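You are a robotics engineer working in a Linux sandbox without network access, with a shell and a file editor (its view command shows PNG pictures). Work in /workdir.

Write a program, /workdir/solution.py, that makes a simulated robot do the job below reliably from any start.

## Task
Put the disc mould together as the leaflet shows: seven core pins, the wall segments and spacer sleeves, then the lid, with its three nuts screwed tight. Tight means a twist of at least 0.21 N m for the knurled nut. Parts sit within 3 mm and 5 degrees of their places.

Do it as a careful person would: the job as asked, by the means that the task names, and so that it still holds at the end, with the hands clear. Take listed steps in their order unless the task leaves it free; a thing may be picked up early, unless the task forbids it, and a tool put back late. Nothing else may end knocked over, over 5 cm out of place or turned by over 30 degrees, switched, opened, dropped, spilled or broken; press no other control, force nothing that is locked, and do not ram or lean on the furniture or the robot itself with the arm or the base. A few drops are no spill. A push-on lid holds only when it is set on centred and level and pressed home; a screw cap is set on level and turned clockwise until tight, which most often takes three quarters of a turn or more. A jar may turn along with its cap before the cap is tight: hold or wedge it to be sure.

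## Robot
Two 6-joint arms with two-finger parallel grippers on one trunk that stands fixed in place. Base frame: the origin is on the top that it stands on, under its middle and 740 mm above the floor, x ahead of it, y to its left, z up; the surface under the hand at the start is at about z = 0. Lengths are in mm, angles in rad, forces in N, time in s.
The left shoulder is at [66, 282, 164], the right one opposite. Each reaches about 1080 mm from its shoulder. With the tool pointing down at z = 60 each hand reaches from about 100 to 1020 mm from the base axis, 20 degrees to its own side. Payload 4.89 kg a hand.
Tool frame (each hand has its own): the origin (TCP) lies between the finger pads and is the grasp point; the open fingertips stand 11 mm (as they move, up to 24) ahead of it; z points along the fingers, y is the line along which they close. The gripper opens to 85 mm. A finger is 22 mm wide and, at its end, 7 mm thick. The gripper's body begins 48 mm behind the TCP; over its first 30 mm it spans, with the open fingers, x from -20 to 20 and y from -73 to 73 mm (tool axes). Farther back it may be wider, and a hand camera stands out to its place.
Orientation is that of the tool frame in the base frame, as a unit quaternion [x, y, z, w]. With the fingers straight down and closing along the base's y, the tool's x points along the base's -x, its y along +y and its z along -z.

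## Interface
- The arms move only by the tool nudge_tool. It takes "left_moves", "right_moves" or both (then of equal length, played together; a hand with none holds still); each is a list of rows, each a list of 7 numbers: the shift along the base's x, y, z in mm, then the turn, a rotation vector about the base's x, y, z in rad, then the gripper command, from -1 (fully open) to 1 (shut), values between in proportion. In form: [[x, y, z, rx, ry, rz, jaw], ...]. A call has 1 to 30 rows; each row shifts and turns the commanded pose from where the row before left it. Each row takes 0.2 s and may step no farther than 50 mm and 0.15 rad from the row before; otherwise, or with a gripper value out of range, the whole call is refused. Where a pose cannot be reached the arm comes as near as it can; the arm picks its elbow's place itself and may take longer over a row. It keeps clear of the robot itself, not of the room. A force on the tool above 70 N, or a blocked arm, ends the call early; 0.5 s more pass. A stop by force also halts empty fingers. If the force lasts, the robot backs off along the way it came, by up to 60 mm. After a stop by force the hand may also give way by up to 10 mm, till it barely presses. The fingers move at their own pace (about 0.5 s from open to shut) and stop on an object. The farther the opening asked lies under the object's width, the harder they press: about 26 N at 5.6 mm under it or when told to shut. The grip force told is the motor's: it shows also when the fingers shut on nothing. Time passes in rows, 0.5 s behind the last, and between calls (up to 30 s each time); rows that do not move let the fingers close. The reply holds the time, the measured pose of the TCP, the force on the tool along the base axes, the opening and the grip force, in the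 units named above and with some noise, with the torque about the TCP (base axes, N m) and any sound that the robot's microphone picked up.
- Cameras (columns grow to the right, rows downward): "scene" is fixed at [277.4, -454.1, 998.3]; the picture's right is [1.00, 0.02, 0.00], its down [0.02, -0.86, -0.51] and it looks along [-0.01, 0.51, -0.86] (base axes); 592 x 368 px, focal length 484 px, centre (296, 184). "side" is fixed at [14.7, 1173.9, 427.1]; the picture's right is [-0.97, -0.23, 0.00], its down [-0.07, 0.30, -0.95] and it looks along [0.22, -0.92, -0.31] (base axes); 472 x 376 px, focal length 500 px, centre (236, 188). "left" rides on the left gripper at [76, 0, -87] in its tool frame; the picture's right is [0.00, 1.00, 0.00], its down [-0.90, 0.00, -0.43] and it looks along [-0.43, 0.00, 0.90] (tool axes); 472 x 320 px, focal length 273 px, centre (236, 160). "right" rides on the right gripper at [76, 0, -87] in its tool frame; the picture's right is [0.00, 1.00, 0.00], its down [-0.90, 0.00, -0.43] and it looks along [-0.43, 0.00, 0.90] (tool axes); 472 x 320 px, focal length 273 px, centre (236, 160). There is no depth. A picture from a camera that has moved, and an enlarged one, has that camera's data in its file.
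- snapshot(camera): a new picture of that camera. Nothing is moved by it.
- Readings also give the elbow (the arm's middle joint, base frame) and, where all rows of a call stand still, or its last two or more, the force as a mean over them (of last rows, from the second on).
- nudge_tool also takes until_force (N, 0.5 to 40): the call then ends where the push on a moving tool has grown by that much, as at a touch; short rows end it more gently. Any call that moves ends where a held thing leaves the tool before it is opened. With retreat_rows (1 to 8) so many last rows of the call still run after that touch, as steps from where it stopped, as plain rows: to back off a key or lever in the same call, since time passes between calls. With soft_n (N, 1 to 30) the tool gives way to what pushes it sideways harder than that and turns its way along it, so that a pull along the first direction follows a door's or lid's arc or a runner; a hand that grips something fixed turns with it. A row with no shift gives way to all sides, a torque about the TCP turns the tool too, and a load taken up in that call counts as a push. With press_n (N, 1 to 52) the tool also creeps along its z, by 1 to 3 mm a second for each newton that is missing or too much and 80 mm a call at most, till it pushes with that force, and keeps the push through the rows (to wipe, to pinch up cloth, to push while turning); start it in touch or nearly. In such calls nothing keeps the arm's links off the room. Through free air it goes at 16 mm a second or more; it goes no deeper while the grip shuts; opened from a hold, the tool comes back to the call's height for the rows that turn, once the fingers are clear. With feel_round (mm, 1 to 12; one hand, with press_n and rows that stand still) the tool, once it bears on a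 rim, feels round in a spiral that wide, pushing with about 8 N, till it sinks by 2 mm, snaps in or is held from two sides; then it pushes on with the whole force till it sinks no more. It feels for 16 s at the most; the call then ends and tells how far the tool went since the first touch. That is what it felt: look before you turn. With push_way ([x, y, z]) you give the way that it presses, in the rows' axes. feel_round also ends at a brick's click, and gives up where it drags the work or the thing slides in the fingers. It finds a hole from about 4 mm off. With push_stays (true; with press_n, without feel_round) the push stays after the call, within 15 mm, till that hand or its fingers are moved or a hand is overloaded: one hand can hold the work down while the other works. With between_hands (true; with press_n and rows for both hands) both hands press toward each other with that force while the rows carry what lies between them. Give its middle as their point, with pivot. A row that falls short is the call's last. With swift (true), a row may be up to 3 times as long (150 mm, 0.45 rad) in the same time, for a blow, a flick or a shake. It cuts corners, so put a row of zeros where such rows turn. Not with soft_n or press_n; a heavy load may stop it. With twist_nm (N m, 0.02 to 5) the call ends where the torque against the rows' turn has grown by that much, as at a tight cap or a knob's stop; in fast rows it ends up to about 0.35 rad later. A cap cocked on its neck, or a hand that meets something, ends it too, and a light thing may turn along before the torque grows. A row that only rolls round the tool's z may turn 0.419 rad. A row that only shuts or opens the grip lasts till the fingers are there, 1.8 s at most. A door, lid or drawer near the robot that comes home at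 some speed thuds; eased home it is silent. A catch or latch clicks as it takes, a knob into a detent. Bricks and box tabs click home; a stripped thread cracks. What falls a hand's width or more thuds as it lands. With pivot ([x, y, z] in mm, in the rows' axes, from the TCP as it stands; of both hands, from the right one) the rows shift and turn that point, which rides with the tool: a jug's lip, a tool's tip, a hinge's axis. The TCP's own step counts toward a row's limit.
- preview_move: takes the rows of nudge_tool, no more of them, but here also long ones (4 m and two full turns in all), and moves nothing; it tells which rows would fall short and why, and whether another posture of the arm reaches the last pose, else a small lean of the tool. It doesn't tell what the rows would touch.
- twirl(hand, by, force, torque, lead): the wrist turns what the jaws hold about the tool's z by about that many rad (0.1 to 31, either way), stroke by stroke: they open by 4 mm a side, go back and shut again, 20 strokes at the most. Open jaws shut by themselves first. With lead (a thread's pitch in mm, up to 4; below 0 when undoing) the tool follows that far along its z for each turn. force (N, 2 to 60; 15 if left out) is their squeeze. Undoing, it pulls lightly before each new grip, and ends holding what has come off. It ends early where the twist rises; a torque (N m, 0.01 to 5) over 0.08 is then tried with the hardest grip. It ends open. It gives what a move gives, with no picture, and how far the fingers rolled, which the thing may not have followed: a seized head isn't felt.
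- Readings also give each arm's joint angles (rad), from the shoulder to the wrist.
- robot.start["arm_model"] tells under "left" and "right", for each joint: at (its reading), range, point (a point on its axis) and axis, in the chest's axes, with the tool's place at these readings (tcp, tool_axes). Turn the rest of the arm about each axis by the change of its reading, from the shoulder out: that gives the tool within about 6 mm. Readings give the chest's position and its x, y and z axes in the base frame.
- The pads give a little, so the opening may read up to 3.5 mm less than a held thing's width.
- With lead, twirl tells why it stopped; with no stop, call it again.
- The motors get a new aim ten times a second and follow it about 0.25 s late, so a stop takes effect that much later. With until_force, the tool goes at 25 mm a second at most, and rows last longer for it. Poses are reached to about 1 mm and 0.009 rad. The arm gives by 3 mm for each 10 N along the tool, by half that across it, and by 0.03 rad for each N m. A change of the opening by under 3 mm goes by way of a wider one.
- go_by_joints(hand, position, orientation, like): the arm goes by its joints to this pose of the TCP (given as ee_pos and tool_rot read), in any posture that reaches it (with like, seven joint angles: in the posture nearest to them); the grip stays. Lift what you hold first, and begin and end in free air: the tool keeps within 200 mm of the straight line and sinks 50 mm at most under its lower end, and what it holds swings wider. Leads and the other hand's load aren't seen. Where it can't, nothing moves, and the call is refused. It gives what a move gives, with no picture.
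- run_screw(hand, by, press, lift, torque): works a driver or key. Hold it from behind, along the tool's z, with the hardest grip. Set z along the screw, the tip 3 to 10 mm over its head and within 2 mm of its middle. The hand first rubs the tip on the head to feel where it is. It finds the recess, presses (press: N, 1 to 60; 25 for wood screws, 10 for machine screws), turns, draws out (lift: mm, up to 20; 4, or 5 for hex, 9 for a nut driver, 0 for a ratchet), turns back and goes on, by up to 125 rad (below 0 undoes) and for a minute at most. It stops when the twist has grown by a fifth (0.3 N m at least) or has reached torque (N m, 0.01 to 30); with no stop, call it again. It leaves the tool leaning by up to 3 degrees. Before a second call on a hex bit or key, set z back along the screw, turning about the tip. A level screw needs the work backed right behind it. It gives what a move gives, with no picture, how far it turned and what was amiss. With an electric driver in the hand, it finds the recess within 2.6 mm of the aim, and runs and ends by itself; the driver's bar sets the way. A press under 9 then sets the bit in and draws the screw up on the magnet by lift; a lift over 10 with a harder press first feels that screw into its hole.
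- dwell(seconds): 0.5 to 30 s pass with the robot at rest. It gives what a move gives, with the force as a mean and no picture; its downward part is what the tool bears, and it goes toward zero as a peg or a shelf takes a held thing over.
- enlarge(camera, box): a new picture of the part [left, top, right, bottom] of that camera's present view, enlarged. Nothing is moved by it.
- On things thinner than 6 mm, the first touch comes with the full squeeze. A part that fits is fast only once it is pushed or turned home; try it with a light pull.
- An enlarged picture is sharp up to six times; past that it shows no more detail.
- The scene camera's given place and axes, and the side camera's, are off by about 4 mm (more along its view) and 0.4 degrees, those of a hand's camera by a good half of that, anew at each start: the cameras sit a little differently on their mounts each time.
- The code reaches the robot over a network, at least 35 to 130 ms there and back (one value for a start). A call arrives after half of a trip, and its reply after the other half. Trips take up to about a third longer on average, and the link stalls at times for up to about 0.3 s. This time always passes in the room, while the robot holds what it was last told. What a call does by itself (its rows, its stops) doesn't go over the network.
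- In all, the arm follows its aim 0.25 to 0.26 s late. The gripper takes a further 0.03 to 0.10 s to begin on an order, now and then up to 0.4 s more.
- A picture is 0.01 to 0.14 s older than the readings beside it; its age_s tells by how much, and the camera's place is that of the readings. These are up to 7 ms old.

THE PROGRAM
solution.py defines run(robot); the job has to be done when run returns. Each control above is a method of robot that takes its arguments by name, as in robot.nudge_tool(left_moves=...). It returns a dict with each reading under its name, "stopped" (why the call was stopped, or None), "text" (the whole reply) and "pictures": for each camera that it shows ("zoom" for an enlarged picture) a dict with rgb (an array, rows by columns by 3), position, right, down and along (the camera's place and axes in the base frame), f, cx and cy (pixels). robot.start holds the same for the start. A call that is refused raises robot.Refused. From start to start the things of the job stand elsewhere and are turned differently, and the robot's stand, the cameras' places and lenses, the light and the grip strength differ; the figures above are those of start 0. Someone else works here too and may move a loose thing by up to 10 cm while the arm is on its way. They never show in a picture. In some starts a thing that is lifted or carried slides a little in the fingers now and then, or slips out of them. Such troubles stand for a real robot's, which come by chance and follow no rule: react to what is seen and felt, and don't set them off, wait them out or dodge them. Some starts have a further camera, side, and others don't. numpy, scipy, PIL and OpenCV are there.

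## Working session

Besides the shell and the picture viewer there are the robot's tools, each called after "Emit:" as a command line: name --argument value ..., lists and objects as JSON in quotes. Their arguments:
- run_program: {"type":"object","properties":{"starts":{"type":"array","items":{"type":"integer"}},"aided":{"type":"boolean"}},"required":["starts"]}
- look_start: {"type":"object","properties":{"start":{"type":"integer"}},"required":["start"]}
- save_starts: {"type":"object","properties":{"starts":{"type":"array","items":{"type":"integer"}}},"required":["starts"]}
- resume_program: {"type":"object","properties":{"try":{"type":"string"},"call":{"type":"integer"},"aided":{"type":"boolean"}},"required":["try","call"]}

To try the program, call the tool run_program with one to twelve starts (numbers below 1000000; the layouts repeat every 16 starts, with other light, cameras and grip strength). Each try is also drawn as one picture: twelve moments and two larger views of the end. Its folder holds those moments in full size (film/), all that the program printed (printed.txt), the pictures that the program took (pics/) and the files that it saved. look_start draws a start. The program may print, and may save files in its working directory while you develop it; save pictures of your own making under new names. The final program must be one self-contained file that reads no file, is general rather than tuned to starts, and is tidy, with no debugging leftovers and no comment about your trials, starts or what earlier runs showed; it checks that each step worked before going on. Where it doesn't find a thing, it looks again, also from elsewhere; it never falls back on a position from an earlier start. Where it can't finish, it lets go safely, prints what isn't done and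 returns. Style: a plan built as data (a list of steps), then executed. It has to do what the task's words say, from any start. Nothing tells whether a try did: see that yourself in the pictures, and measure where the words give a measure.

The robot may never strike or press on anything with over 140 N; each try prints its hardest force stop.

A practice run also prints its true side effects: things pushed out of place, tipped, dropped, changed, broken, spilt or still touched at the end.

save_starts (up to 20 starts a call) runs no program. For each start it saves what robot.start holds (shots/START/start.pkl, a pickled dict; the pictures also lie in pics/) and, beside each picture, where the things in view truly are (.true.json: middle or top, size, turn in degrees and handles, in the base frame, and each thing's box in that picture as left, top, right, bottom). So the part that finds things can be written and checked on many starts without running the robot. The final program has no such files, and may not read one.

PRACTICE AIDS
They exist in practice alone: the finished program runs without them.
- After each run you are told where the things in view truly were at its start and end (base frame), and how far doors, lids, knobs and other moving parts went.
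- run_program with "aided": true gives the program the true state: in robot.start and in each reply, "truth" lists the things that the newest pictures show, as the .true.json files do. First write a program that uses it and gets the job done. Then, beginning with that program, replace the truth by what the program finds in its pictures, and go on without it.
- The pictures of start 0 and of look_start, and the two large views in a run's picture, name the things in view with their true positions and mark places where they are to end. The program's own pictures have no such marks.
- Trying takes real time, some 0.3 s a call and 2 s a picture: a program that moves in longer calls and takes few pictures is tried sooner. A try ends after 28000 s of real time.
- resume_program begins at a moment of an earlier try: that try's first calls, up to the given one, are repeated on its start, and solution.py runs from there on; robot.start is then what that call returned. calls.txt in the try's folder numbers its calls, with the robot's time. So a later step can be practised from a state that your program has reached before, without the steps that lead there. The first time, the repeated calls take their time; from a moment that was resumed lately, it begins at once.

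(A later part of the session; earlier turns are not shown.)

```bash
cd /workdir; cat src/25_view.py src/30_arm.py
```

```text
# ---------------------------------------------------------------- pictures

FAINT_EDGE = 0.05
BENCH_COLOUR = np.float32([88, 112, 86])
BALL = 1.06 * unit(np.delete(grid(*[(-1.0, 0.0, 1.0)] * 3), 13, axis=0))


def camera_pose(picture):
    axes = np.array([picture["right"], picture["down"], picture["along"]], float).T
    return pose(picture["position"], Rotation.from_matrix(axes).as_matrix())


@dataclass(eq=False)
class View:
    """A picture, its camera's pose, and where the robot stood when it was taken."""
    picture: dict
    camera: np.ndarray
    tool: np.ndarray = None
    opening: float = FULL_OPENING
    robot: list = ()

    @property
    def size(self):
        return np.array(self.picture["rgb"].shape[1::-1])

    @cached_property
    def lens(self):
        f, cx, cy = (self.picture[key] for key in ("f", "cx", "cy"))
        return np.array([[f, 0, cx - 0.5], [0, f, cy - 0.5], [0, 0, 1]])

    def project(self, points, camera=None):
        """Column and row of points; those behind the camera land far outside the picture."""
        local = apply(inverse(self.camera if camera is None else camera), points)
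        return self.lens[:2, 2] + self.lens[0, 0] * local[..., :2] / np.maximum(local[..., 2:], 1e-3)

    def on_level(self, pixels, height):
        """Where the rays through these pixels meet a level plane."""
        offset = (pixels - self.lens[:2, 2]) / self.lens[0, 0]
        rays = np.concatenate([offset, np.ones_like(offset[..., :1])], -1) @ self.camera[:3, :3].T
        return self.camera[:3, 3] + rays * (height - self.camera[2, 3]) / np.minimum(rays[..., 2:], -1e-6)

    def box_around(self, points):
        """A box of the picture's own proportions that holds the points, for enlarging."""
        pixels = np.clip(self.project(points), 0, self.size)
        low, high = pixels.min(0), pixels.max(0)
        extent = np.round(self.size * np.clip(((high - low + 6) / self.size).max(), 1 / 6, 1))
        corner = np.round(np.clip((low + high - extent) / 2, 0, self.size - extent))
        return [int(value) for value in np.r_[corner, corner + extent]]

    def shows(self, points, margin=2):
        pixels = self.project(points)
        return ((pixels > margin) & (pixels < self.size - 1 - margin)).all(-1)

    def cover(self, mask, spheres):
        """Mark the convex hull of these spheres in a mask."""
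        points = (spheres[:, None, :3] + spheres[:, None, 3:] * BALL).reshape(-1, 3)
        points = points[apply(inverse(self.camera), points)[:, 2] > 10]
        if len(points) > 2:
            cv2.fillConvexPoly(mask, cv2.convexHull(np.clip(self.project(points), -3e4, 3e4).astype(np.int32)), 1)

    @cached_property
    def robot_mask(self):
        """The pixels that the robot itself may fill."""
        mask = np.zeros(self.size[::-1], np.uint8)
        hand = hand_spheres(round(self.opening))
        for side in (-1, 1):
            finger = hand[(side * hand[:, 1] > 0) & (hand[:, 2] > -60)]
            for piece in (finger[finger[:, 3] < 6], finger[finger[:, 3] > 2]):
                self.cover(mask, apply_to_spheres(self.tool, piece + (0, 0, 0, 1)))
        for start, end, radius in self.robot:
            self.cover(mask, spheres_at(np.linspace(start, end, 8), radius + 3))
        return mask

    def things_mask(self, things):
        """The pixels that these things may fill."""
        mask = np.zeros(self.size[::-1], np.uint8)
        for thing in things:
            points, spacing = filling(thing.kind)
            points = apply(thing.pose, points)
            points = points[self.shows(points, 0)]
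            if len(points):
                spots = np.zeros_like(mask)
                spots[tuple(np.round(self.project(points)).astype(int).T[::-1])] = 1
                spread = int(spacing * self.picture["f"] / length(points - self.camera[:3, 3]).min()) + 1
                mask |= cv2.dilate(spots, cv2.getStructuringElement(cv2.MORPH_ELLIPSE, (2 * spread + 1,) * 2))
        return mask

    @cached_property
    def gradients(self):
        """The colour gradient at each pixel, as a tensor (xx, xy, yy). Green against grey counts extra,
        since a shiny part mirrors the bench's brightness."""
        shade = np.log(np.float32(self.picture["rgb"]) + 25)
        tint = cv2.GaussianBlur(shade @ np.float32([-1.5, 3, -1.5]), (0, 0), 1.5)
        dy, dx = np.gradient(np.dstack([cv2.GaussianBlur(shade, (0, 0), 0.9), tint]), axis=(0, 1))
        return np.dstack([(dx * dx).sum(-1), (dx * dy).sum(-1), (dy * dy).sum(-1)])

    @cached_property
    def edges(self):
        """The gradient tensor with all clear edges made equally strong."""
        return self.gradients / (self.gradients[..., :1] + self.gradients[..., 2:] + FAINT_EDGE ** 2)

    @cached_property
    def colours(self):
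        """For each colour class, how well each pixel fits it, from 0 to 1."""
        rgb = np.float32(self.picture["rgb"])
        tint = greenness(rgb)
        greenest = rgb[tint >= min(0.6 * np.percentile(tint, 95), tint.max())]
        gain = BENCH_COLOUR / np.maximum(np.median(greenest, axis=0), 1)
        rgb *= gain + (gain[1] - gain) * ramp(rgb.min(-1, keepdims=True), 200, 250)
        red, green, blue = np.moveaxis(rgb, -1, 0)
        total, light = rgb.sum(-1) + 30, rgb.max(-1)
        bench = ramp(greenness(rgb), 0.012, 0.04)
        warm = ramp((red - blue) / total, 0.05, 0.1) * ramp((red - green) / total, -0.04, -0.015)
        crimson = ramp((red - 1.5 * green) / total, 0.0, 0.08)
        nearby = np.float32(cv2.medianBlur(np.uint8(np.minimum(light, 255)), 45))
        classes = {"bench": bench * (1 - warm), "warm": warm * (1 - crimson), "red": crimson,
                   "pale": (1 - bench) * (1 - warm) * ramp(light, 75, 110),
                   "dark": ramp(light / (nearby + 1), 0.8, 0.55)}
        return {**classes, **{"not " + name: 1 - fit for name, fit in classes.items()}}


def surroundings(kind, T, margin=12):
    """Points that enclose a part with a margin."""
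    spheres = apply_to_spheres(T, BULK[kind])
    return (spheres[:, None, :3] + (spheres[:, None, 3:] + margin) * BALL).reshape(-1, 3)


def ramp(value, zero, one):
    return np.clip((value - zero) / (one - zero), 0, 1)


@lru_cache(maxsize=None)
def filling(kind):
    """Points that fill the skin of a solid, and their spacing."""
    solid, extent = SOLIDS[kind]
    spacing = max(3.0, extent / 40)
    marks = np.arange(-extent, extent, spacing)
    points = grid(marks, marks, marks[marks >= 0])
    return points[np.abs(solid(points)) < 0.6 * spacing], spacing


def greenness(rgb):
    red, green, blue = np.moveaxis(cv2.GaussianBlur(np.float32(rgb), (0, 0), 0.6), -1, 0)
    return (green - np.maximum(red, blue)) / (red + green + blue + 30)


def find_wall(picture):
    """The wall stands where the green bench top ends."""
    view = View(picture, camera_pose(picture))
    green = greenness(picture["rgb"])
    mask = cv2.erode((green > 0.4 * np.percentile(green, 90)).astype(np.uint8), np.ones((3, 3)))
    _, labels, stats, _ = cv2.connectedComponentsWithStats(mask)
    bench = labels == 1 + stats[1:, cv2.CC_STAT_AREA].argmax()
    return np.percentile(view.on_level(np.argwhere(bench)[:, ::-1], 0)[:, 0], 99.7)


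# ---------------------------------------------------------------- moving an arm

ROW_SHIFT, ROW_TURN, ROWS_A_CALL = 46.0, 0.138, 30
TRAVEL_GAP = 25.0
BODY_GAP = 7.0                                  # more than the fingers need
OWN_GAP, OTHER_GAP, TRUNK_GAP = 18.0, 22.0, 4.0  # nearer than this the robot refuses to go


def row_size(A, B):
    return max(length(B[:3, 3] - A[:3, 3]) / ROW_SHIFT, length(turn_between(A, B)) / ROW_TURN)


def eased(leg, pace=1.0):
    """Poses for the rows along leg(share), as runs that each start and end gently."""
    shares = np.linspace(0, 1, 25)
    poses = [leg(share) for share in shares]
    covered = np.cumsum([0] + [row_size(A, B) + 1e-9 for A, B in zip(poses, poses[1:])])
    marks = np.linspace(0, covered[-1], int(covered[-1] / (23 * pace)) + 2)
    runs = []
    for start, end in zip(marks, marks[1:]):
        steps = np.zeros(0)
        while steps.sum() < end - start:
            rank = np.arange(len(steps) + 1)
            steps = np.minimum(0.15 + 0.25 * np.minimum(rank, rank[::-1]), pace)
        reached = start + np.cumsum(steps) * (end - start) / steps.sum()
        runs.append([leg(share) for share in np.interp(reached, covered, shares)])
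    return runs


class Arm:
    """One arm with its gripper. `aim` mirrors the robot's commanded pose, `pose` is the measured one."""

    def __init__(self, robot, name, room):
        self.robot, self.name, self.room = robot, name, room
        self.kinematics = Kinematics(robot.start["arm_model"][name]["point"][0], robot.start["chest position"][2])
        self.other = None
        self.held, self.in_hand, self.grip_width = None, None, 0.0
        self.opening = FULL_OPENING
        self.camera_fix = np.eye(4)
        self.reading_error = np.eye(4)
        self.read(robot.start)
        self.aim = self.pose

    def read(self, reply):
        self.pose = pose(reply[f"{self.name}_ee_pos"], Rotation.from_quat(reply[f"{self.name}_tool_rot"]).as_matrix())
        self.force = np.array(reply[f"{self.name}_contact_force"])
        self.width = reply[f"{self.name}_width"]

    # ---- what is in the way

    def outline(self, T=None):
        """The whole arm as capsules."""
        T = self.aim if T is None else T
        hand = [(apply(T, a), apply(T, b), radius) for a, b, radius in HAND_CAPSULES]
        return self.kinematics.links(T, strict=False) + hand

    def robot_gap(self, T, hand, other_at=None):
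        """The free space between this arm and the rest of the robot, beyond what the robot insists on."""
        links = self.kinematics.links(T)
        if links is None:
            return -np.inf
        moving = np.vstack([hand, capsule_spheres(links[2:])])
        return min(own_clearance(links, hand) - OWN_GAP,
                   (to_capsules(moving[:, :3], TRUNK) - moving[:, 3]).min() - TRUNK_GAP,
                   (to_capsules(moving[:, :3], self.other.outline(other_at)) - moving[:, 3]).min() - OTHER_GAP)

    def room_gap(self, T, opening, room):
        """The free space between the hand and wrist and the room."""
        links = self.kinematics.links(T)
        if links is None:
            return -np.inf
        spheres = np.vstack([apply_to_spheres(T, hand_spheres(opening)), capsule_spheres(links[5:])])
        return (room.gaps(spheres) - BODY_GAP * (spheres[:, 3] > 12)).min()

    def travel_gap(self, T):
        opening = round(max(self.width, self.opening))
        load = apply_to_spheres(T @ self.in_hand, BULK[self.held.kind]) if self.held else np.zeros((0, 4))
        hand = np.vstack([apply_to_spheres(T, hand_spheres(opening)), load])
        return min(self.robot_gap(T, hand), self.room_gap(T, opening, self.room), *self.room.gaps(load))

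    # ---- finding a way

    def leg(self, a, b):
        return lambda share: self.kinematics.tool(a + share * (b - a))

    def detours(self, start, goal):
        """Lists of stances to pass through, the plain ones first."""
        def moved(stance, radius=np.inf, height=-np.inf):
            return np.r_[stance[0], min(stance[1], radius), max(stance[2], height), stance[3:]]

        yield []
        for radius in (np.inf, 560, 450):
            for height in (110, 135, 160, 200, 260, 330, 400):
                yield [moved(start, height=height), moved(goal, height=height)]
                yield [moved(start, radius, height), moved(goal, radius, height)]
        dice = np.random.default_rng(0)
        for _ in range(150):
            ends = [end + dice.normal(size=6) * (0.15, 70, 0, 0.15, 0.15, 0.3) for end in (start, goal)]
            yield [moved(end, dice.uniform(450, 900), dice.uniform(100, 420)) for end in ends]

    def find_way(self, goal):
        """Legs from the aim to the goal that keep clear; near their ends they may be as close as the ends are."""
        ends = [(T, self.travel_gap(T) - 2) for T in (self.aim, goal)]
        first, last = self.kinematics.stance(self.aim), self.kinematics.stance(goal)

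        def clear(T):
            return self.travel_gap(T) >= min([TRAVEL_GAP] + [gap + 5 * row_size(T, end) for end, gap in ends])

        refusals = 0
        for stances in self.detours(first, last) if ends[1][1] > -5 else ():
            stances = [first, *stances, last]
            legs = [self.leg(a, b) for a, b in zip(stances, stances[1:]) if np.abs(a - b).max() > 1e-6]
            poses = [leg(share) for leg in legs for share in np.linspace(0, 1, int(2.5 * row_size(leg(0), leg(1))) + 3)]
            if all(clear(T) for offset in (4, 0, 2, 6, 1, 3, 5, 7) for T in poses[offset::8]):
                if not poses or self.reaches(poses[::-(len(poses) // 25 + 1)][::-1]):
                    return legs
                refusals += 1
                if refusals > 3:
                    break
        raise NoWay(f"no clear way for the {self.name} arm")

    def rows(self, poses):
        jaw = 1 - 2 * self.opening / FULL_OPENING
        return {f"{self.name}_moves": [[*map(float, np.r_[B[:3, 3] - A[:3, 3], turn_between(A, B)]), jaw]
                                       for A, B in zip([self.aim, *poses], poses)]}

    def reaches(self, poses):
        """Ask the robot whether it can go through these poses."""
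        return "fall short" not in self.robot.preview_move(**self.rows(poses))["text"]

    # ---- moving

    def send(self, poses, **options):
        """Run one call through these poses; True if a touch that was asked for ended it."""
        reply = self.robot.nudge_tool(**self.rows(poses), **options)
        self.read(reply)
        stopped = reply["stopped"] or ""
        self.aim = self.pose if stopped or "press_n" in options else poses[-1]
        touched = "as much as was asked" in stopped or "feel_round" in options
        if self.held and ("left the tool" in stopped or self.width < self.grip_width - 6):
            part, self.held = self.held, None
            part.pose = shifted(part.pose, (self.pose[:3, 3] - part.middle) * (1, 1, 0))
            raise Lost(part, f"slipped out of the {self.name} hand")
        if stopped and not touched and "left the tool" not in stopped:
            raise Trouble(f"the {self.name} arm was stopped: {stopped}")
        return touched

    def follow(self, legs, pace=1.0):
        poses = []
        for run in (run for leg in legs for run in eased(leg, pace)):
            if len(poses) + len(run) > ROWS_A_CALL:
                self.send(poses)
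                poses = []
            poses = poses + run
        if poses:
            self.send(poses)
        if length(self.pose[:3, 3] - self.aim[:3, 3]) > 8 or length(turn_between(self.pose, self.aim)) > 0.06:
            raise Trouble(f"the {self.name} arm fell short")

    def travel(self, goal):
        self.follow(self.find_way(goal))

    def slide(self, goal, pace=0.5):
        """Go in a straight line."""
        start = self.aim
        self.follow([lambda share: between(start, goal, share)], pace)

    def slide_to_first(self, goals, pace=0.5):
        """Go in a straight line to the first of these poses that is free and in reach, if any is."""
        for goal in goals:
            if self.travel_gap(goal) > 0 and self.reaches([between(self.aim, goal, 0.5), goal]):
                self.slide(goal, pace)
                return True
        return False

    @property
    def tool(self):
        """The tool's measured pose, in the terms of the last picture."""
        return inverse(self.reading_error) @ self.pose

    def corrected(self, T):
        """The aim that should bring the tool to a nearby pose T, given how far it is off its aim now."""
        return self.aim @ inverse(self.tool) @ T

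    def creep(self, goal, force, step=5.0):
        """Go slowly in a straight line; True if a touch ended it."""
        count = int(np.clip(np.ceil(length(goal[:3, 3] - self.aim[:3, 3]) / step), 1, ROWS_A_CALL))
        return self.send([between(self.aim, goal, (i + 1) / count) for i in range(count)], until_force=force)

    def feel_in(self, force):
        """Feel round for the opening under the held part, and press the part down into it."""
        self.send([self.aim] * 2, press_n=force, feel_round=5, push_way=[0, 0, -1])

    def twirl(self, **how):
        """Turn what is between the fingers; True if the twist rose to the torque asked for."""
        reply = self.robot.twirl(hand=self.name, **how)
        self.read(reply)
        self.aim, self.opening = self.pose, round(self.width)
        return "torque asked for" in (reply["stopped"] or "")

    def set_opening(self, opening):
        if opening != self.opening:
            self.opening = opening
            self.send([self.aim])

    # ---- looking

    def view(self, points=None):
        """A picture from the hand's camera, enlarged on the given points if there are any."""
        camera = self.robot.start["pictures"][self.name]
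        if points is None:
            picture = self.robot.snapshot(camera=self.name)["pictures"][self.name]
        else:
            whole = View(camera, self.pose @ CAMERA_MOUNT @ self.camera_fix)
            picture = self.robot.enlarge(camera=self.name, box=whole.box_around(points))["pictures"]["zoom"]
        tool = camera_pose(picture) @ inverse(CAMERA_MOUNT)
        self.reading_error = self.pose @ inverse(tool)
        return View(picture, camera_pose(picture) @ self.camera_fix, tool, self.width,
                    self.outline()[:-len(HAND_CAPSULES)] + self.other.outline() + TRUNK)

    def viewpoint(self, target, distance, roll, lean=0.0, off_axis=25 * DEG):
        """A pose from which the camera sees a point, `off_axis` from the fingers' direction."""
        bearing = self.kinematics.stance(pose(target, tool_down()))[0]
        axes = tool_down(bearing - roll, lean)
        ahead = CAMERA_MOUNT[:3, 3] + distance * np.array([-np.sin(off_axis), 0, np.cos(off_axis)])
        return pose(target - axes @ ahead, axes)
```

```bash
cd /workdir; cat src/50_fit.py src/55_hunt.py
```

```text
# ---------------------------------------------------------------- measuring things by their edges

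def rim(radius, z, faces, centre=(0, 0, 0), half_arc=np.pi):
    """Edge samples on a circle; `faces` are the (outward, upward) normals of the two faces that meet there.
    Each sample has four rows: its place, the edge's direction and the two normals."""
    count = int(np.clip(radius * half_arc / 1.2, 24, 100 * half_arc / np.pi + 20))
    angles = ((np.arange(count) + 0.5) / count * 2 - 1) * half_arc
    normals = [polar(outward, angles, upward) for outward, upward in faces]
    return np.stack([polar(radius, angles, z) + centre, polar(1, angles + np.pi / 2), *normals], 1)


def straight(start, end, faces, count=12):
    points = np.linspace(start, end, count + 2)[1:-1]
    return np.stack(np.broadcast_arrays(points, unit(points[1] - points[0]), *faces), 1)


def segment_edges():
    for top_r, foot_r, outward in zip(WALL_R, WALL_FOOT_R, (-1, 1)):
        yield rim(top_r, WALL_HEIGHT, ((0, 1), (outward, 0)), half_arc=WALL_HALF_ARC)
        yield rim(foot_r, 0, ((0, -1), (outward, 0)), half_arc=WALL_FOOT_HALF_ARC)
    for angle, foot_angle in np.outer((-1, 1), (WALL_HALF_ARC, WALL_FOOT_HALF_ARC)):
        end_face, flanks = polar(np.sign(angle), angle + np.pi / 2), polar(np.array([-1, 1]), angle)
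        faces = [-UP, unit(end_face - 0.4 * UP), end_face, UP]
        corners = [polar(np.array(radii), *place) for radii, *place in (
            (WALL_FOOT_R, foot_angle, 0), (WALL_R, angle, WALL_BEVEL_HEIGHT), (WALL_R, angle, WALL_HEIGHT))]
        for level in range(3):
            yield straight(*corners[level], faces[level:level + 2])
        for level, side in product(range(2), range(2)):
            yield straight(corners[level][side], corners[level + 1][side], (flanks[side], faces[level + 1]), 6)


TOP, FOOT, MOUTH = ((0, 1), (1, 0)), ((0, -1), (1, 0)), ((0, 1), (0, 1))
LOWER_END, SIDE = ((0, -1), (0, -1)), ((1, 0), (1, 0))
HOLES = [np.zeros(3), *polar(HOLE_PITCH, HOLE_ANGLES)]
STUDS = list(polar(STUD_PITCH, STUD_ANGLES))
EDGES = {kind: np.concatenate(edges) for kind, edges in {
    "pin": [rim(PIN_FLAT_R, PIN_LENGTH, ((0, 1), (0.9, 0.4))), rim(PIN_FLAT_R, 0, ((0, -1), (0.9, -0.4))),
            rim(PIN_R, PIN_TAPER, SIDE), rim(PIN_R, PIN_LENGTH - PIN_TAPER, SIDE)],
    "sleeve": [rim(SLEEVE_R, SLEEVE_HEIGHT, TOP), rim(SLEEVE_BORE_R, SLEEVE_HEIGHT, MOUTH),
               rim(SLEEVE_R, 0, FOOT), rim(SLEEVE_BORE_R, 0, LOWER_END)],
    "nut": [rim(NUT_R - 0.3, NUT_HEIGHT, TOP), rim(NUT_BORE_R, NUT_HEIGHT, MOUTH),
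            rim(NUT_R - 0.3, NUT_COLLAR_HEIGHT, FOOT), rim(NUT_COLLAR_R, 0, FOOT), rim(NUT_BORE_R, 0, LOWER_END)],
    "segment": list(segment_edges()),
    "lid": [rim(LID_R, LID_THICK, MOUTH), *(rim(LID_HOLE_R, LID_THICK, MOUTH, hole) for hole in HOLES[1:]),
            *(rim(EAR_HOLE_R, LID_THICK, MOUTH, stud) for stud in STUDS)],
    "mould": [rim(DISC_R, DISC_TOP, MOUTH), *(rim(HOLE_R, DISC_TOP, MOUTH, hole) for hole in HOLES)],
}.items()}
# How far from its expected place an edge is looked for, round by round.
REACHES = (1.5, 1.0, 0.6, 0.6)
# A small part's apparent size tells its distance to about this many mm only.
DEPTH_DOUBT = {"pin": 3.0, "sleeve": 3.0, "nut": 2.0}
FLANKS = {"pin": (PIN_R, PIN_TAPER, PIN_LENGTH - PIN_TAPER), "sleeve": (SLEEVE_R, 0, SLEEVE_HEIGHT),
          "nut": (NUT_R, NUT_COLLAR_HEIGHT, NUT_HEIGHT)}


def facing_edges(kind, eye):
    """The places and directions of the edge samples that a thing turns toward a point in its own frame."""
    edges = EDGES[kind]
    if kind == "segment" and abs(unit(eye - MIDDLE[kind])[2]) > 0.7:
        # From above, its shiny flanks look like their surroundings.
        edges = edges[edges[:, 0, 2] == WALL_HEIGHT * (eye[2] > 0)]
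    if kind in FLANKS:
        radius, foot, top = FLANKS[kind]
        aside = np.arccos(min(radius / np.hypot(*eye[:2]), 1))
        count = int((top - foot) * length(unit(eye)[:2]) / 1.2) + 2
        for angle in np.arctan2(eye[1], eye[0]) + np.array([-aside, aside]):
            flank = straight(*polar(radius, angle, np.array([foot, top])), [unit(eye)] * 2, count)
            edges = np.concatenate([edges, flank])
    facing = np.einsum("ijk,ik->ij", edges[:, 2:], unit(eye - edges[:, 0])).max(1) > 0.05
    return edges[facing & (SOLIDS[kind][0](toward(edges[:, 0], eye)).min(1) > -0.7), :2]


def toward(points, eye):
    """For each point, a row of points on the first stretch of its line of sight."""
    return points[:, None] + np.arange(5, 75, 3)[:, None] * unit(eye - points)[:, None]


def visible_edges(view, kind, T, room):
    """The places and directions, in a thing's own frame, of the edge samples that a view can show."""
    edges = facing_edges(kind, apply(inverse(T), view.camera[:3, 3]))
    points = apply(T, edges[:, 0])
    shown = (room.to_things(toward(points, view.camera[:3, 3]), horizon=5).min(1) > 0.3) & view.shows(points, 4)
    columns, rows = np.round(view.project(points[shown])).astype(int).T
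    shown[shown] = view.robot_mask[rows, columns] == 0
    return edges[shown, 0], edges[shown, 1]


def sample(image, pixels):
    return cv2.remap(image, np.float32(pixels), None, cv2.INTER_LINEAR)


def across(tensor, normals):
    """The part of a gradient tensor (xx, xy, yy) that lies along the given directions."""
    x, y = normals[..., 0], normals[..., 1]
    return tensor[..., 0] * x * x + 2 * tensor[..., 1] * x * y + tensor[..., 2] * y * y


class EdgeFit:
    """Fits a thing's edges to pictures. relative(view, change) gives the thing's pose in the camera's
    frame for a list of changes; `spread` is how large each change is expected to be."""

    def __init__(self, kind, views, room, relative, spread):
        self.kind, self.views, self.room, self.relative = kind, views, room, relative
        self.spread = np.array(spread, float)
        self.change = np.zeros(len(spread))
        self.support = 0.0

    def samples(self, view):
        """Visible edge samples with their pixels, their normals in the picture and their pixels per mm."""
        T = view.camera @ self.relative(view, self.change)
        points, directions = visible_edges(view, self.kind, T, self.room)
        pixels = view.project(apply(T, points))
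        along = unit(view.project(apply(T, points + 0.1 * directions)) - pixels)
        return points, pixels, along[:, ::-1] * (1, -1), view.lens[0, 0] / length(apply(T, points) - view.camera[:3, 3])

    def search(self, ranges, blur=0.4):
        """Try every combination of the given values of the changes; edges count up to about `blur` mm off."""
        changes = np.stack(np.meshgrid(*ranges), -1).reshape(-1, len(ranges))
        score = np.zeros(len(changes))
        for view in self.views:
            points, _, normals, scale = self.samples(view)
            if len(points) >= 10:
                base, *nudged = [apply(self.relative(view, self.change + step), points)
                                 for step in (0, *np.eye(len(ranges)) / 1e3)]
                local = np.float32(base) + np.tensordot(np.float32(changes), np.float32((nudged - base) * 1e3), 1)
                pixels = np.float32(view.lens[:2, 2]) + np.float32(view.lens[0, 0]) * local[..., :2] / local[..., 2:]
                seen = sample(cv2.GaussianBlur(view.edges, (0, 0), blur * scale.mean() + 0.25), pixels)
                normals = np.float32(normals)
                score += (across(seen, normals) - 0.7 * across(seen, normals[:, ::-1] * np.float32((1, -1)))).mean(1)
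        unlikely = ((changes / np.maximum(self.spread, 1e-6)) ** 2).sum(1)
        score *= 1 - 0.02 * np.minimum(unlikely, 12)
        self.change = self.change + changes[np.argmax(score)]
        return self

    def match(self, view, reach):
        """For each sample, the likeliest edge within `reach` mm of it, and how clear that edge is."""
        points, pixels, normals, scale = self.samples(view)
        if len(points) == 0:
            return points, pixels, normals, scale, scale
        shares = np.linspace(-1, 1, 41)
        offsets = np.maximum(reach * scale, 1.5)[:, None] * shares
        seen = sample(view.gradients, pixels[:, None] + offsets[..., None] * normals[:, None])
        strength = np.sqrt(np.maximum(across(seen, normals[:, None]), 0))
        clear = strength ** 2 / (seen[..., 0] + seen[..., 2] + FAINT_EDGE ** 2)
        peaks = (strength > np.roll(strength, 1, 1)) & (strength >= np.roll(strength, -1, 1)) & (np.abs(shares) < 1)
        best = np.arange(len(points)), np.argmax(peaks * clear * strength ** 0.3 * (1 - 0.6 * shares ** 2), 1)
        return points, pixels + offsets[best][:, None] * normals, normals, scale, (peaks * clear)[best]

    def refine(self, reaches=REACHES):
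        for reach in reaches:
            matches = [self.match(view, reach) for view in self.views]

            def misses(change):
                return np.concatenate([
                    ((view.project(points, inverse(self.relative(view, change))) - found) * normals).sum(1) / scale
                    for view, (points, found, normals, scale, _) in zip(self.views, matches)])

            scales, clear = (np.concatenate([match[i] for match in matches]) for i in (3, 4))
            if len(clear) < 10:
                return self

            def residuals(scaled):
                miss = misses(scaled * self.spread) / (0.3 * reach)
                return np.r_[np.sign(miss) * np.sqrt(clear * np.log1p(miss ** 2)), scaled]

            start = self.change / np.maximum(self.spread, 1e-6)
            self.change = least_squares(residuals, start, max_nfev=15).x * self.spread
            self.support = float(np.mean(clear * (np.abs(misses(self.change)) < np.maximum(0.5, 0.8 / scales))))
        return self


def changed(change):
    """The pose for a shift and a rotation vector."""
    return pose(change[:3], turn(change[3:6]))


def fit_pose(view, kind, T, room, frame, spread, ranges):
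    """A thing's pose as a view shows it, and the share of its edges that bear it out.
    The pose may differ from T by the given shifts and turns, taken in `frame`."""
    sight = unit(Thing(kind, T).middle - view.camera[:3, 3])

    def moved(change):
        return frame @ changed(change) @ inverse(frame) @ T

    def relative(_, change):
        return inverse(view.camera) @ shifted(moved(change), change[6] * sight)

    fit = EdgeFit(kind, [view], room, relative, (*spread, DEPTH_DOUBT.get(kind, 0.5)))
    fit.search((*ranges, 0)).refine()
    return moved(fit.change), fit.support


def fit_jointly(views, kind, T, room, frame, spread, ranges, reaches=REACHES):
    """The same from several views together."""
    def moved(change):
        return frame @ changed(change) @ inverse(frame) @ T

    fit = EdgeFit(kind, views, room, lambda view, change: inverse(view.camera) @ moved(change), spread)
    fit.search(ranges).refine(reaches)
    return moved(fit.change), fit.support


def span(extent, step):
    return np.arange(-round(extent / step), round(extent / step) + 1) * step


def fit_resting(view, thing, room, slack=12.0):
    """Measure a part that rests near where it was last seen; a segment once more along its arc."""
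    turns, others = thing.kind not in SMALL_PARTS or thing.fallen, room.without(thing)
    T, support = fit_pose(view, thing.kind, thing.pose, others, pose(thing.middle),
                          (slack / 2, slack / 2, 0, 0, 0, 3 * DEG * turns),
                          (span(slack, 1), span(slack, 1), 0, 0, 0, span(5 * DEG * turns, DEG)))
    if thing.kind == "segment":
        return fit_pose(view, thing.kind, T, others, T, (0.5, 0.5, 0, 0, 0, 15 * DEG),
                        (0, 0, 0, 0, 0, span(8 * DEG, 0.25 * DEG)))
    return T, support


def fit_way_up(views, segment, room):
    """Measure a segment by close views of its ends, taking it one way up and the other; give the better fit."""
    fits = [fit_jointly(views, "segment", T, room.without(segment), T, (3, 3, 3, 2 * DEG, 2 * DEG, 8 * DEG),
                        (span(3, 1), span(3, 1), span(3, 1), 0, 0, span(7 * DEG, 0.7 * DEG)))
            for T in (segment.pose, segment.pose @ overturn("segment"))]
    return max(fits, key=lambda fit: fit[1])


def fit_camera(views, mould, room):
    """From several views of the bare disc: the error in the camera's mount, the mould's pose, the support."""
    others = room.without(mould)
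    singles = [fit_pose(view, "mould", mould.pose, others, mould.pose, (8, 8, 5, 0.01, 0.01, 3 * DEG),
                        (span(16, 1.5), span(16, 1.5), span(8, 4), 0, 0, span(4.5 * DEG, 1.5 * DEG))) for view in views]
    clear = [(view, T) for view, (T, support) in zip(views, singles) if support > 0.45]
    if len(clear) < 3:
        return np.eye(4), mould.pose, 0.0
    views, poses = zip(*clear)

    def relative(view, change):
        return inverse(view.camera @ changed(change)) @ mould.pose @ flat_pose(change[6], change[7], 0, change[8])

    fit = EdgeFit("mould", views, others, relative, (4, 4, 4, 0.007, 0.007, 0.007, 10, 10, 0.1))
    points = EDGES["mould"][::10, 0]

    def residuals(scaled):
        gaps = [view.project(points, inverse(relative(view, scaled * fit.spread))) - view.project(apply(T, points))
                for view, T in zip(views, poses)]
        return np.r_[np.ravel(gaps), scaled]

    fit.change = least_squares(residuals, fit.change, loss="soft_l1").x * fit.spread
    fit.refine()
    change = fit.change
    return changed(change), mould.pose @ flat_pose(change[6], change[7], 0, change[8]), fit.support


# ---------------------------------------------------------------- finding a part that may lie any way

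GUESSES = 500000


class HuntSize(NamedTuple):
    scope: float     # the radius that is searched
    coarse: float    # how far off a first guess may be
    distance: float  # from the camera
    support: float   # a find needs this much


def hunt_size(kind):
    return HuntSize(55.0, 1.5, 220.0, 0.45) if kind in SMALL_PARTS else HuntSize(160.0, 4.0, 380.0, 0.53)


@lru_cache(maxsize=None)
def outline(kind, count):
    """Some edge samples of a part about its middle, as columns, followed by the same a little farther
    along the edges; and for a large part the normals of the faces that meet there."""
    edges = facing_edges(kind, np.array([150.0, 0, 200])) if kind in SMALL_PARTS else EDGES[kind]
    places, directions, *normals = edges[np.arange(count) * len(edges) // count].swapaxes(0, 1)
    return np.float32(np.vstack([places, places + 0.2 * directions]) - MIDDLE[kind]).T, np.float32(normals)


class Hunt:
    """Looks for a part in several views: many guesses at its middle and axes climb toward the edges seen."""

    def __init__(self, views, kind, room):
        self.views, self.kind, self.room = views, kind, room
        self.small = kind in SMALL_PARTS
        self.scope, self.coarse = hunt_size(kind)[:2]
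        # A large part may have pushed loose things away as it fell.
        steady = [part for part in room.all(*BULK) if self.small or part.placed or part.kind == kind]
        self.parts, self.fixtures = Room(room.wall, steady), Room(room.wall, room.all("mould", "rack"))
        self.new_edges = [view.edges * (1 - (view.robot_mask | view.things_mask(room.all(kind))))[..., None]
                          for view in views]
        self.dice = np.random.default_rng(0)

    def match(self, view, edges, middles, axes, count):
        """How well each guess's outline lies along the edges in one view."""
        to_camera = np.float32(inverse(view.camera))
        middles, axes = np.float32(apply(to_camera, middles)), to_camera[:3, :3] @ np.float32(axes)
        if self.small:  # a round part always shows the camera the same side
            z = axes[..., 2] * -np.sign((axes[..., 2] * middles).sum(1, keepdims=True))
            y = unit(np.cross(middles, z))
            axes = np.stack([np.cross(y, z), y, z], -1)
        points, normals = outline(self.kind, count)
        x, y, z = (axes[:, i] @ points + middles[:, i:i + 1] for i in range(3))
        f, cx, cy = np.float32(view.lens[[0, 0, 1], [0, 2, 2]])
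        u, v = f * x / np.maximum(z, 1) + cx, f * y / np.maximum(z, 1) + cy
        xx, xy, yy = np.moveaxis(cv2.remap(edges, u[:, :count], v[:, :count], cv2.INTER_LINEAR), -1, 0)
        du, dv = u[:, count:] - u[:, :count], v[:, count:] - v[:, :count]
        stretch = np.sqrt(du * du + dv * dv + 1e-12)
        aligned = ((yy - xx) * (du * du - dv * dv) - 4 * xy * du * dv) / stretch
        eye = -np.einsum("ij,ijk->ik", unit(middles), axes)
        shown = self.small or np.maximum(eye @ normals[0].T, eye @ normals[1].T) > 0.05
        return ((0.85 * aligned + 0.15 * (xx + yy) * stretch) * shown).sum(1) / ((stretch * shown).sum(1) + 1e-6)

    def score(self, middles, axes, blur, count):
        total = np.zeros(len(middles))
        for view, edges in zip(self.views, self.new_edges):
            scale = view.lens[0, 0] / length(middles.mean(0) - view.camera[:3, 3])
            edges = cv2.GaussianBlur(edges, (0, 0), max(blur * scale, 0.6))
            for batch in (slice(i, i + 4000) for i in range(0, len(middles), 4000)):
                total[batch] += self.match(view, edges, middles[batch], axes[batch], count)
        return total / len(self.views)

    def possible(self, middles, axes, slack):
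        """Which guesses are clear of known things and rest on something.
        A small part may stand on a stud or in a hole, or lean in one."""
        bulk = BULK[self.kind]
        points = (bulk[:, :3] - MIDDLE[self.kind]) @ axes.swapaxes(1, 2) + middles[:, None]
        spheres = np.dstack([points, np.broadcast_to(bulk[:, 3], points.shape[:2])])
        to_parts, to_fixtures = (np.sort(room.gaps(spheres, 35)) for room in (self.parts, self.fixtures))
        clear = (to_fixtures[:, 1] > -slack) | (np.abs(axes[:, 2, 2]) > 0.8) & self.small
        rests = np.minimum(to_parts[:, 0], to_fixtures[:, 0]) < slack + (20 if self.kind == "lid" else 3)
        return (to_parts[:, 0] > -slack) & clear & rests

    def lowest(self, axes):
        """The height of the middle where the part rests on the bench."""
        if self.small:
            return middle_height(self.kind, np.arccos(np.clip(axes[:, 2, 2], -1, 1)))
        return -(np.float32(axes[:, 2]) @ outline(self.kind, 60)[0]).min(1) + LID_THICK * (self.kind == "lid")

    def scatter(self, point):
        """First guesses. A small part mostly stands or lies; a large one is about level, or a segment on its back."""
        share, bearing, heading, spin, radius, height = self.dice.random((6, GUESSES))
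        level, lying, anyhow = 30 * DEG * share ** 2, np.pi / 2, np.arccos(share)
        tilts = {"lid": [level], "segment": [level, lying, anyhow]}.get(self.kind, [0, lying, lying, anyhow])
        tilt = np.choose(self.dice.integers(len(tilts), size=GUESSES), tilts)
        spin = np.where(tilt == lying, 0.25 * self.dice.normal(size=GUESSES) ** 3, 2 * np.pi * spin)
        axes = turn(np.outer(2 * np.pi * heading, UP)) @ turn(np.outer(tilt, (0, 1, 0))) @ turn(np.outer(spin, UP))
        middles = point * (1, 1, 0) + polar(self.scope * np.sqrt(radius), 2 * np.pi * bearing, 20)
        borne = self.room.to_things(middles, SOLIDS[self.kind][1]) < 0.8 * SOLIDS[self.kind][1]
        middles[:, 2] = self.lowest(axes) + borne * np.maximum(95 * height - 25, 0)
        if self.kind == "lid":
            knobs = (middles + (KNOB_TOP - MIDDLE["lid"][2]) * axes[..., 2]).reshape(1000, -1, 3)
            red = sum(sample(np.float32(view.colours["red"]), view.project(knobs)) for view in self.views).ravel()
            likeliest = np.argsort(-red)[:GUESSES // 100]
            return middles[likeliest], axes[likeliest]
        return middles, axes

    def climb(self, middles, axes, step):
        """Move each guess to the best of some poses about a step from it; give them with their scores."""
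        shape = (len(middles), min(30000 // len(middles), 200), 6)
        moves = self.dice.normal(size=shape) * self.dice.choice([0, 0.4, 1, 2.5], shape) * step
        moves[:, 0] = 0
        middles, axes = (np.repeat(guesses, shape[1], 0) for guesses in (middles, axes))
        shifts, turns = np.hsplit(moves.reshape(-1, 6), 2)
        middles, axes = middles + shifts, turn(turns * 2 / SOLIDS[self.kind][1]) @ axes
        middles[:, 2] = np.maximum(middles[:, 2], self.lowest(axes))
        scores = self.score(middles, axes, 0.6 * step, 80)
        best = scores.reshape(shape[:2]).argmax(1) + shape[1] * np.arange(shape[0])
        return middles[best], axes[best], scores[best]

    def thin_out(self, middles, axes, scores, slack, apart, count):
        """The best possible guesses, no two of them alike."""
        order = np.argsort(-scores)[:12000]
        order = order[self.possible(middles[order], axes[order], slack)]
        marks = np.c_[middles / apart, axes[..., 2 if self.small else 0] * 20 / apart][order]
        order = order[np.sort(np.unique(np.round(marks), axis=0, return_index=True)[1])[:count]]
        return middles[order], axes[order], scores[order]

    def polish(self, T):
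        """Fit a guess closely; give the pose and its support."""
        def fit_around(T, *freedom):
            reaches = np.array([1, 0.7, 0.7, 0.55]) * self.coarse
            return fit_jointly(self.views, self.kind, T, self.room, *freedom, reaches)

        tips = span(5 * DEG * self.small, 2.5 * DEG)
        T, support = fit_around(T, T @ pose(MIDDLE[self.kind]), (20, 20, 40, 0.2, 0.2, 0.2 * (not self.small)),
                                (span(2, 1), span(2, 1), span(6, 1), tips, tips, 0))
        T = settled(self.kind, T, self.room)
        middle = apply(T, MIDDLE[self.kind])
        if self.small and abs(middle[2] - middle_height(self.kind, tilt_of(T)) - self.room.floor_under(middle)) < 1:
            # It rests on a level surface: fit it there, so that its shadow cannot draw it down.
            return fit_around(T, pose(middle), (5, 5, 0, 0, 0, 0.2),
                              (span(4, 1), span(4, 1), 0, 0, 0, span(4 * DEG, 2 * DEG)))
        return T, support

    def best(self, point):
        """The likeliest pose near a point, and how well the views bear it out."""
        middles, axes = self.scatter(point)
        scores = self.score(middles, axes, self.coarse, 28 if self.small else 44)
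        middles, axes, scores = self.thin_out(middles, axes, scores, 3 + 2 * self.coarse, 3, 1500)
        for step, count in zip(np.geomspace(1.5 * self.coarse, 0.4, 10), np.geomspace(1000, 8, 10)):
            if len(middles):
                climbed = self.climb(middles, axes, step)
                middles, axes, scores = self.thin_out(*climbed, 3 + step, 25 / count ** 0.25, round(count))
        found = [(None, 0.0)]
        for (middle, frame, score), flip in product(zip(middles, axes, scores), (0, np.pi)[:1 + (self.kind == "nut")]):
            T, support = self.polish(pose(middle, frame @ turn((flip, 0, 0))) @ pose(-MIDDLE[self.kind]))
            if self.possible(apply(T, [MIDDLE[self.kind]]), T[None, :3, :3], 3)[0]:
                found.append((T, (support + score) / 2))
        return max(found, key=lambda option: option[1])
```

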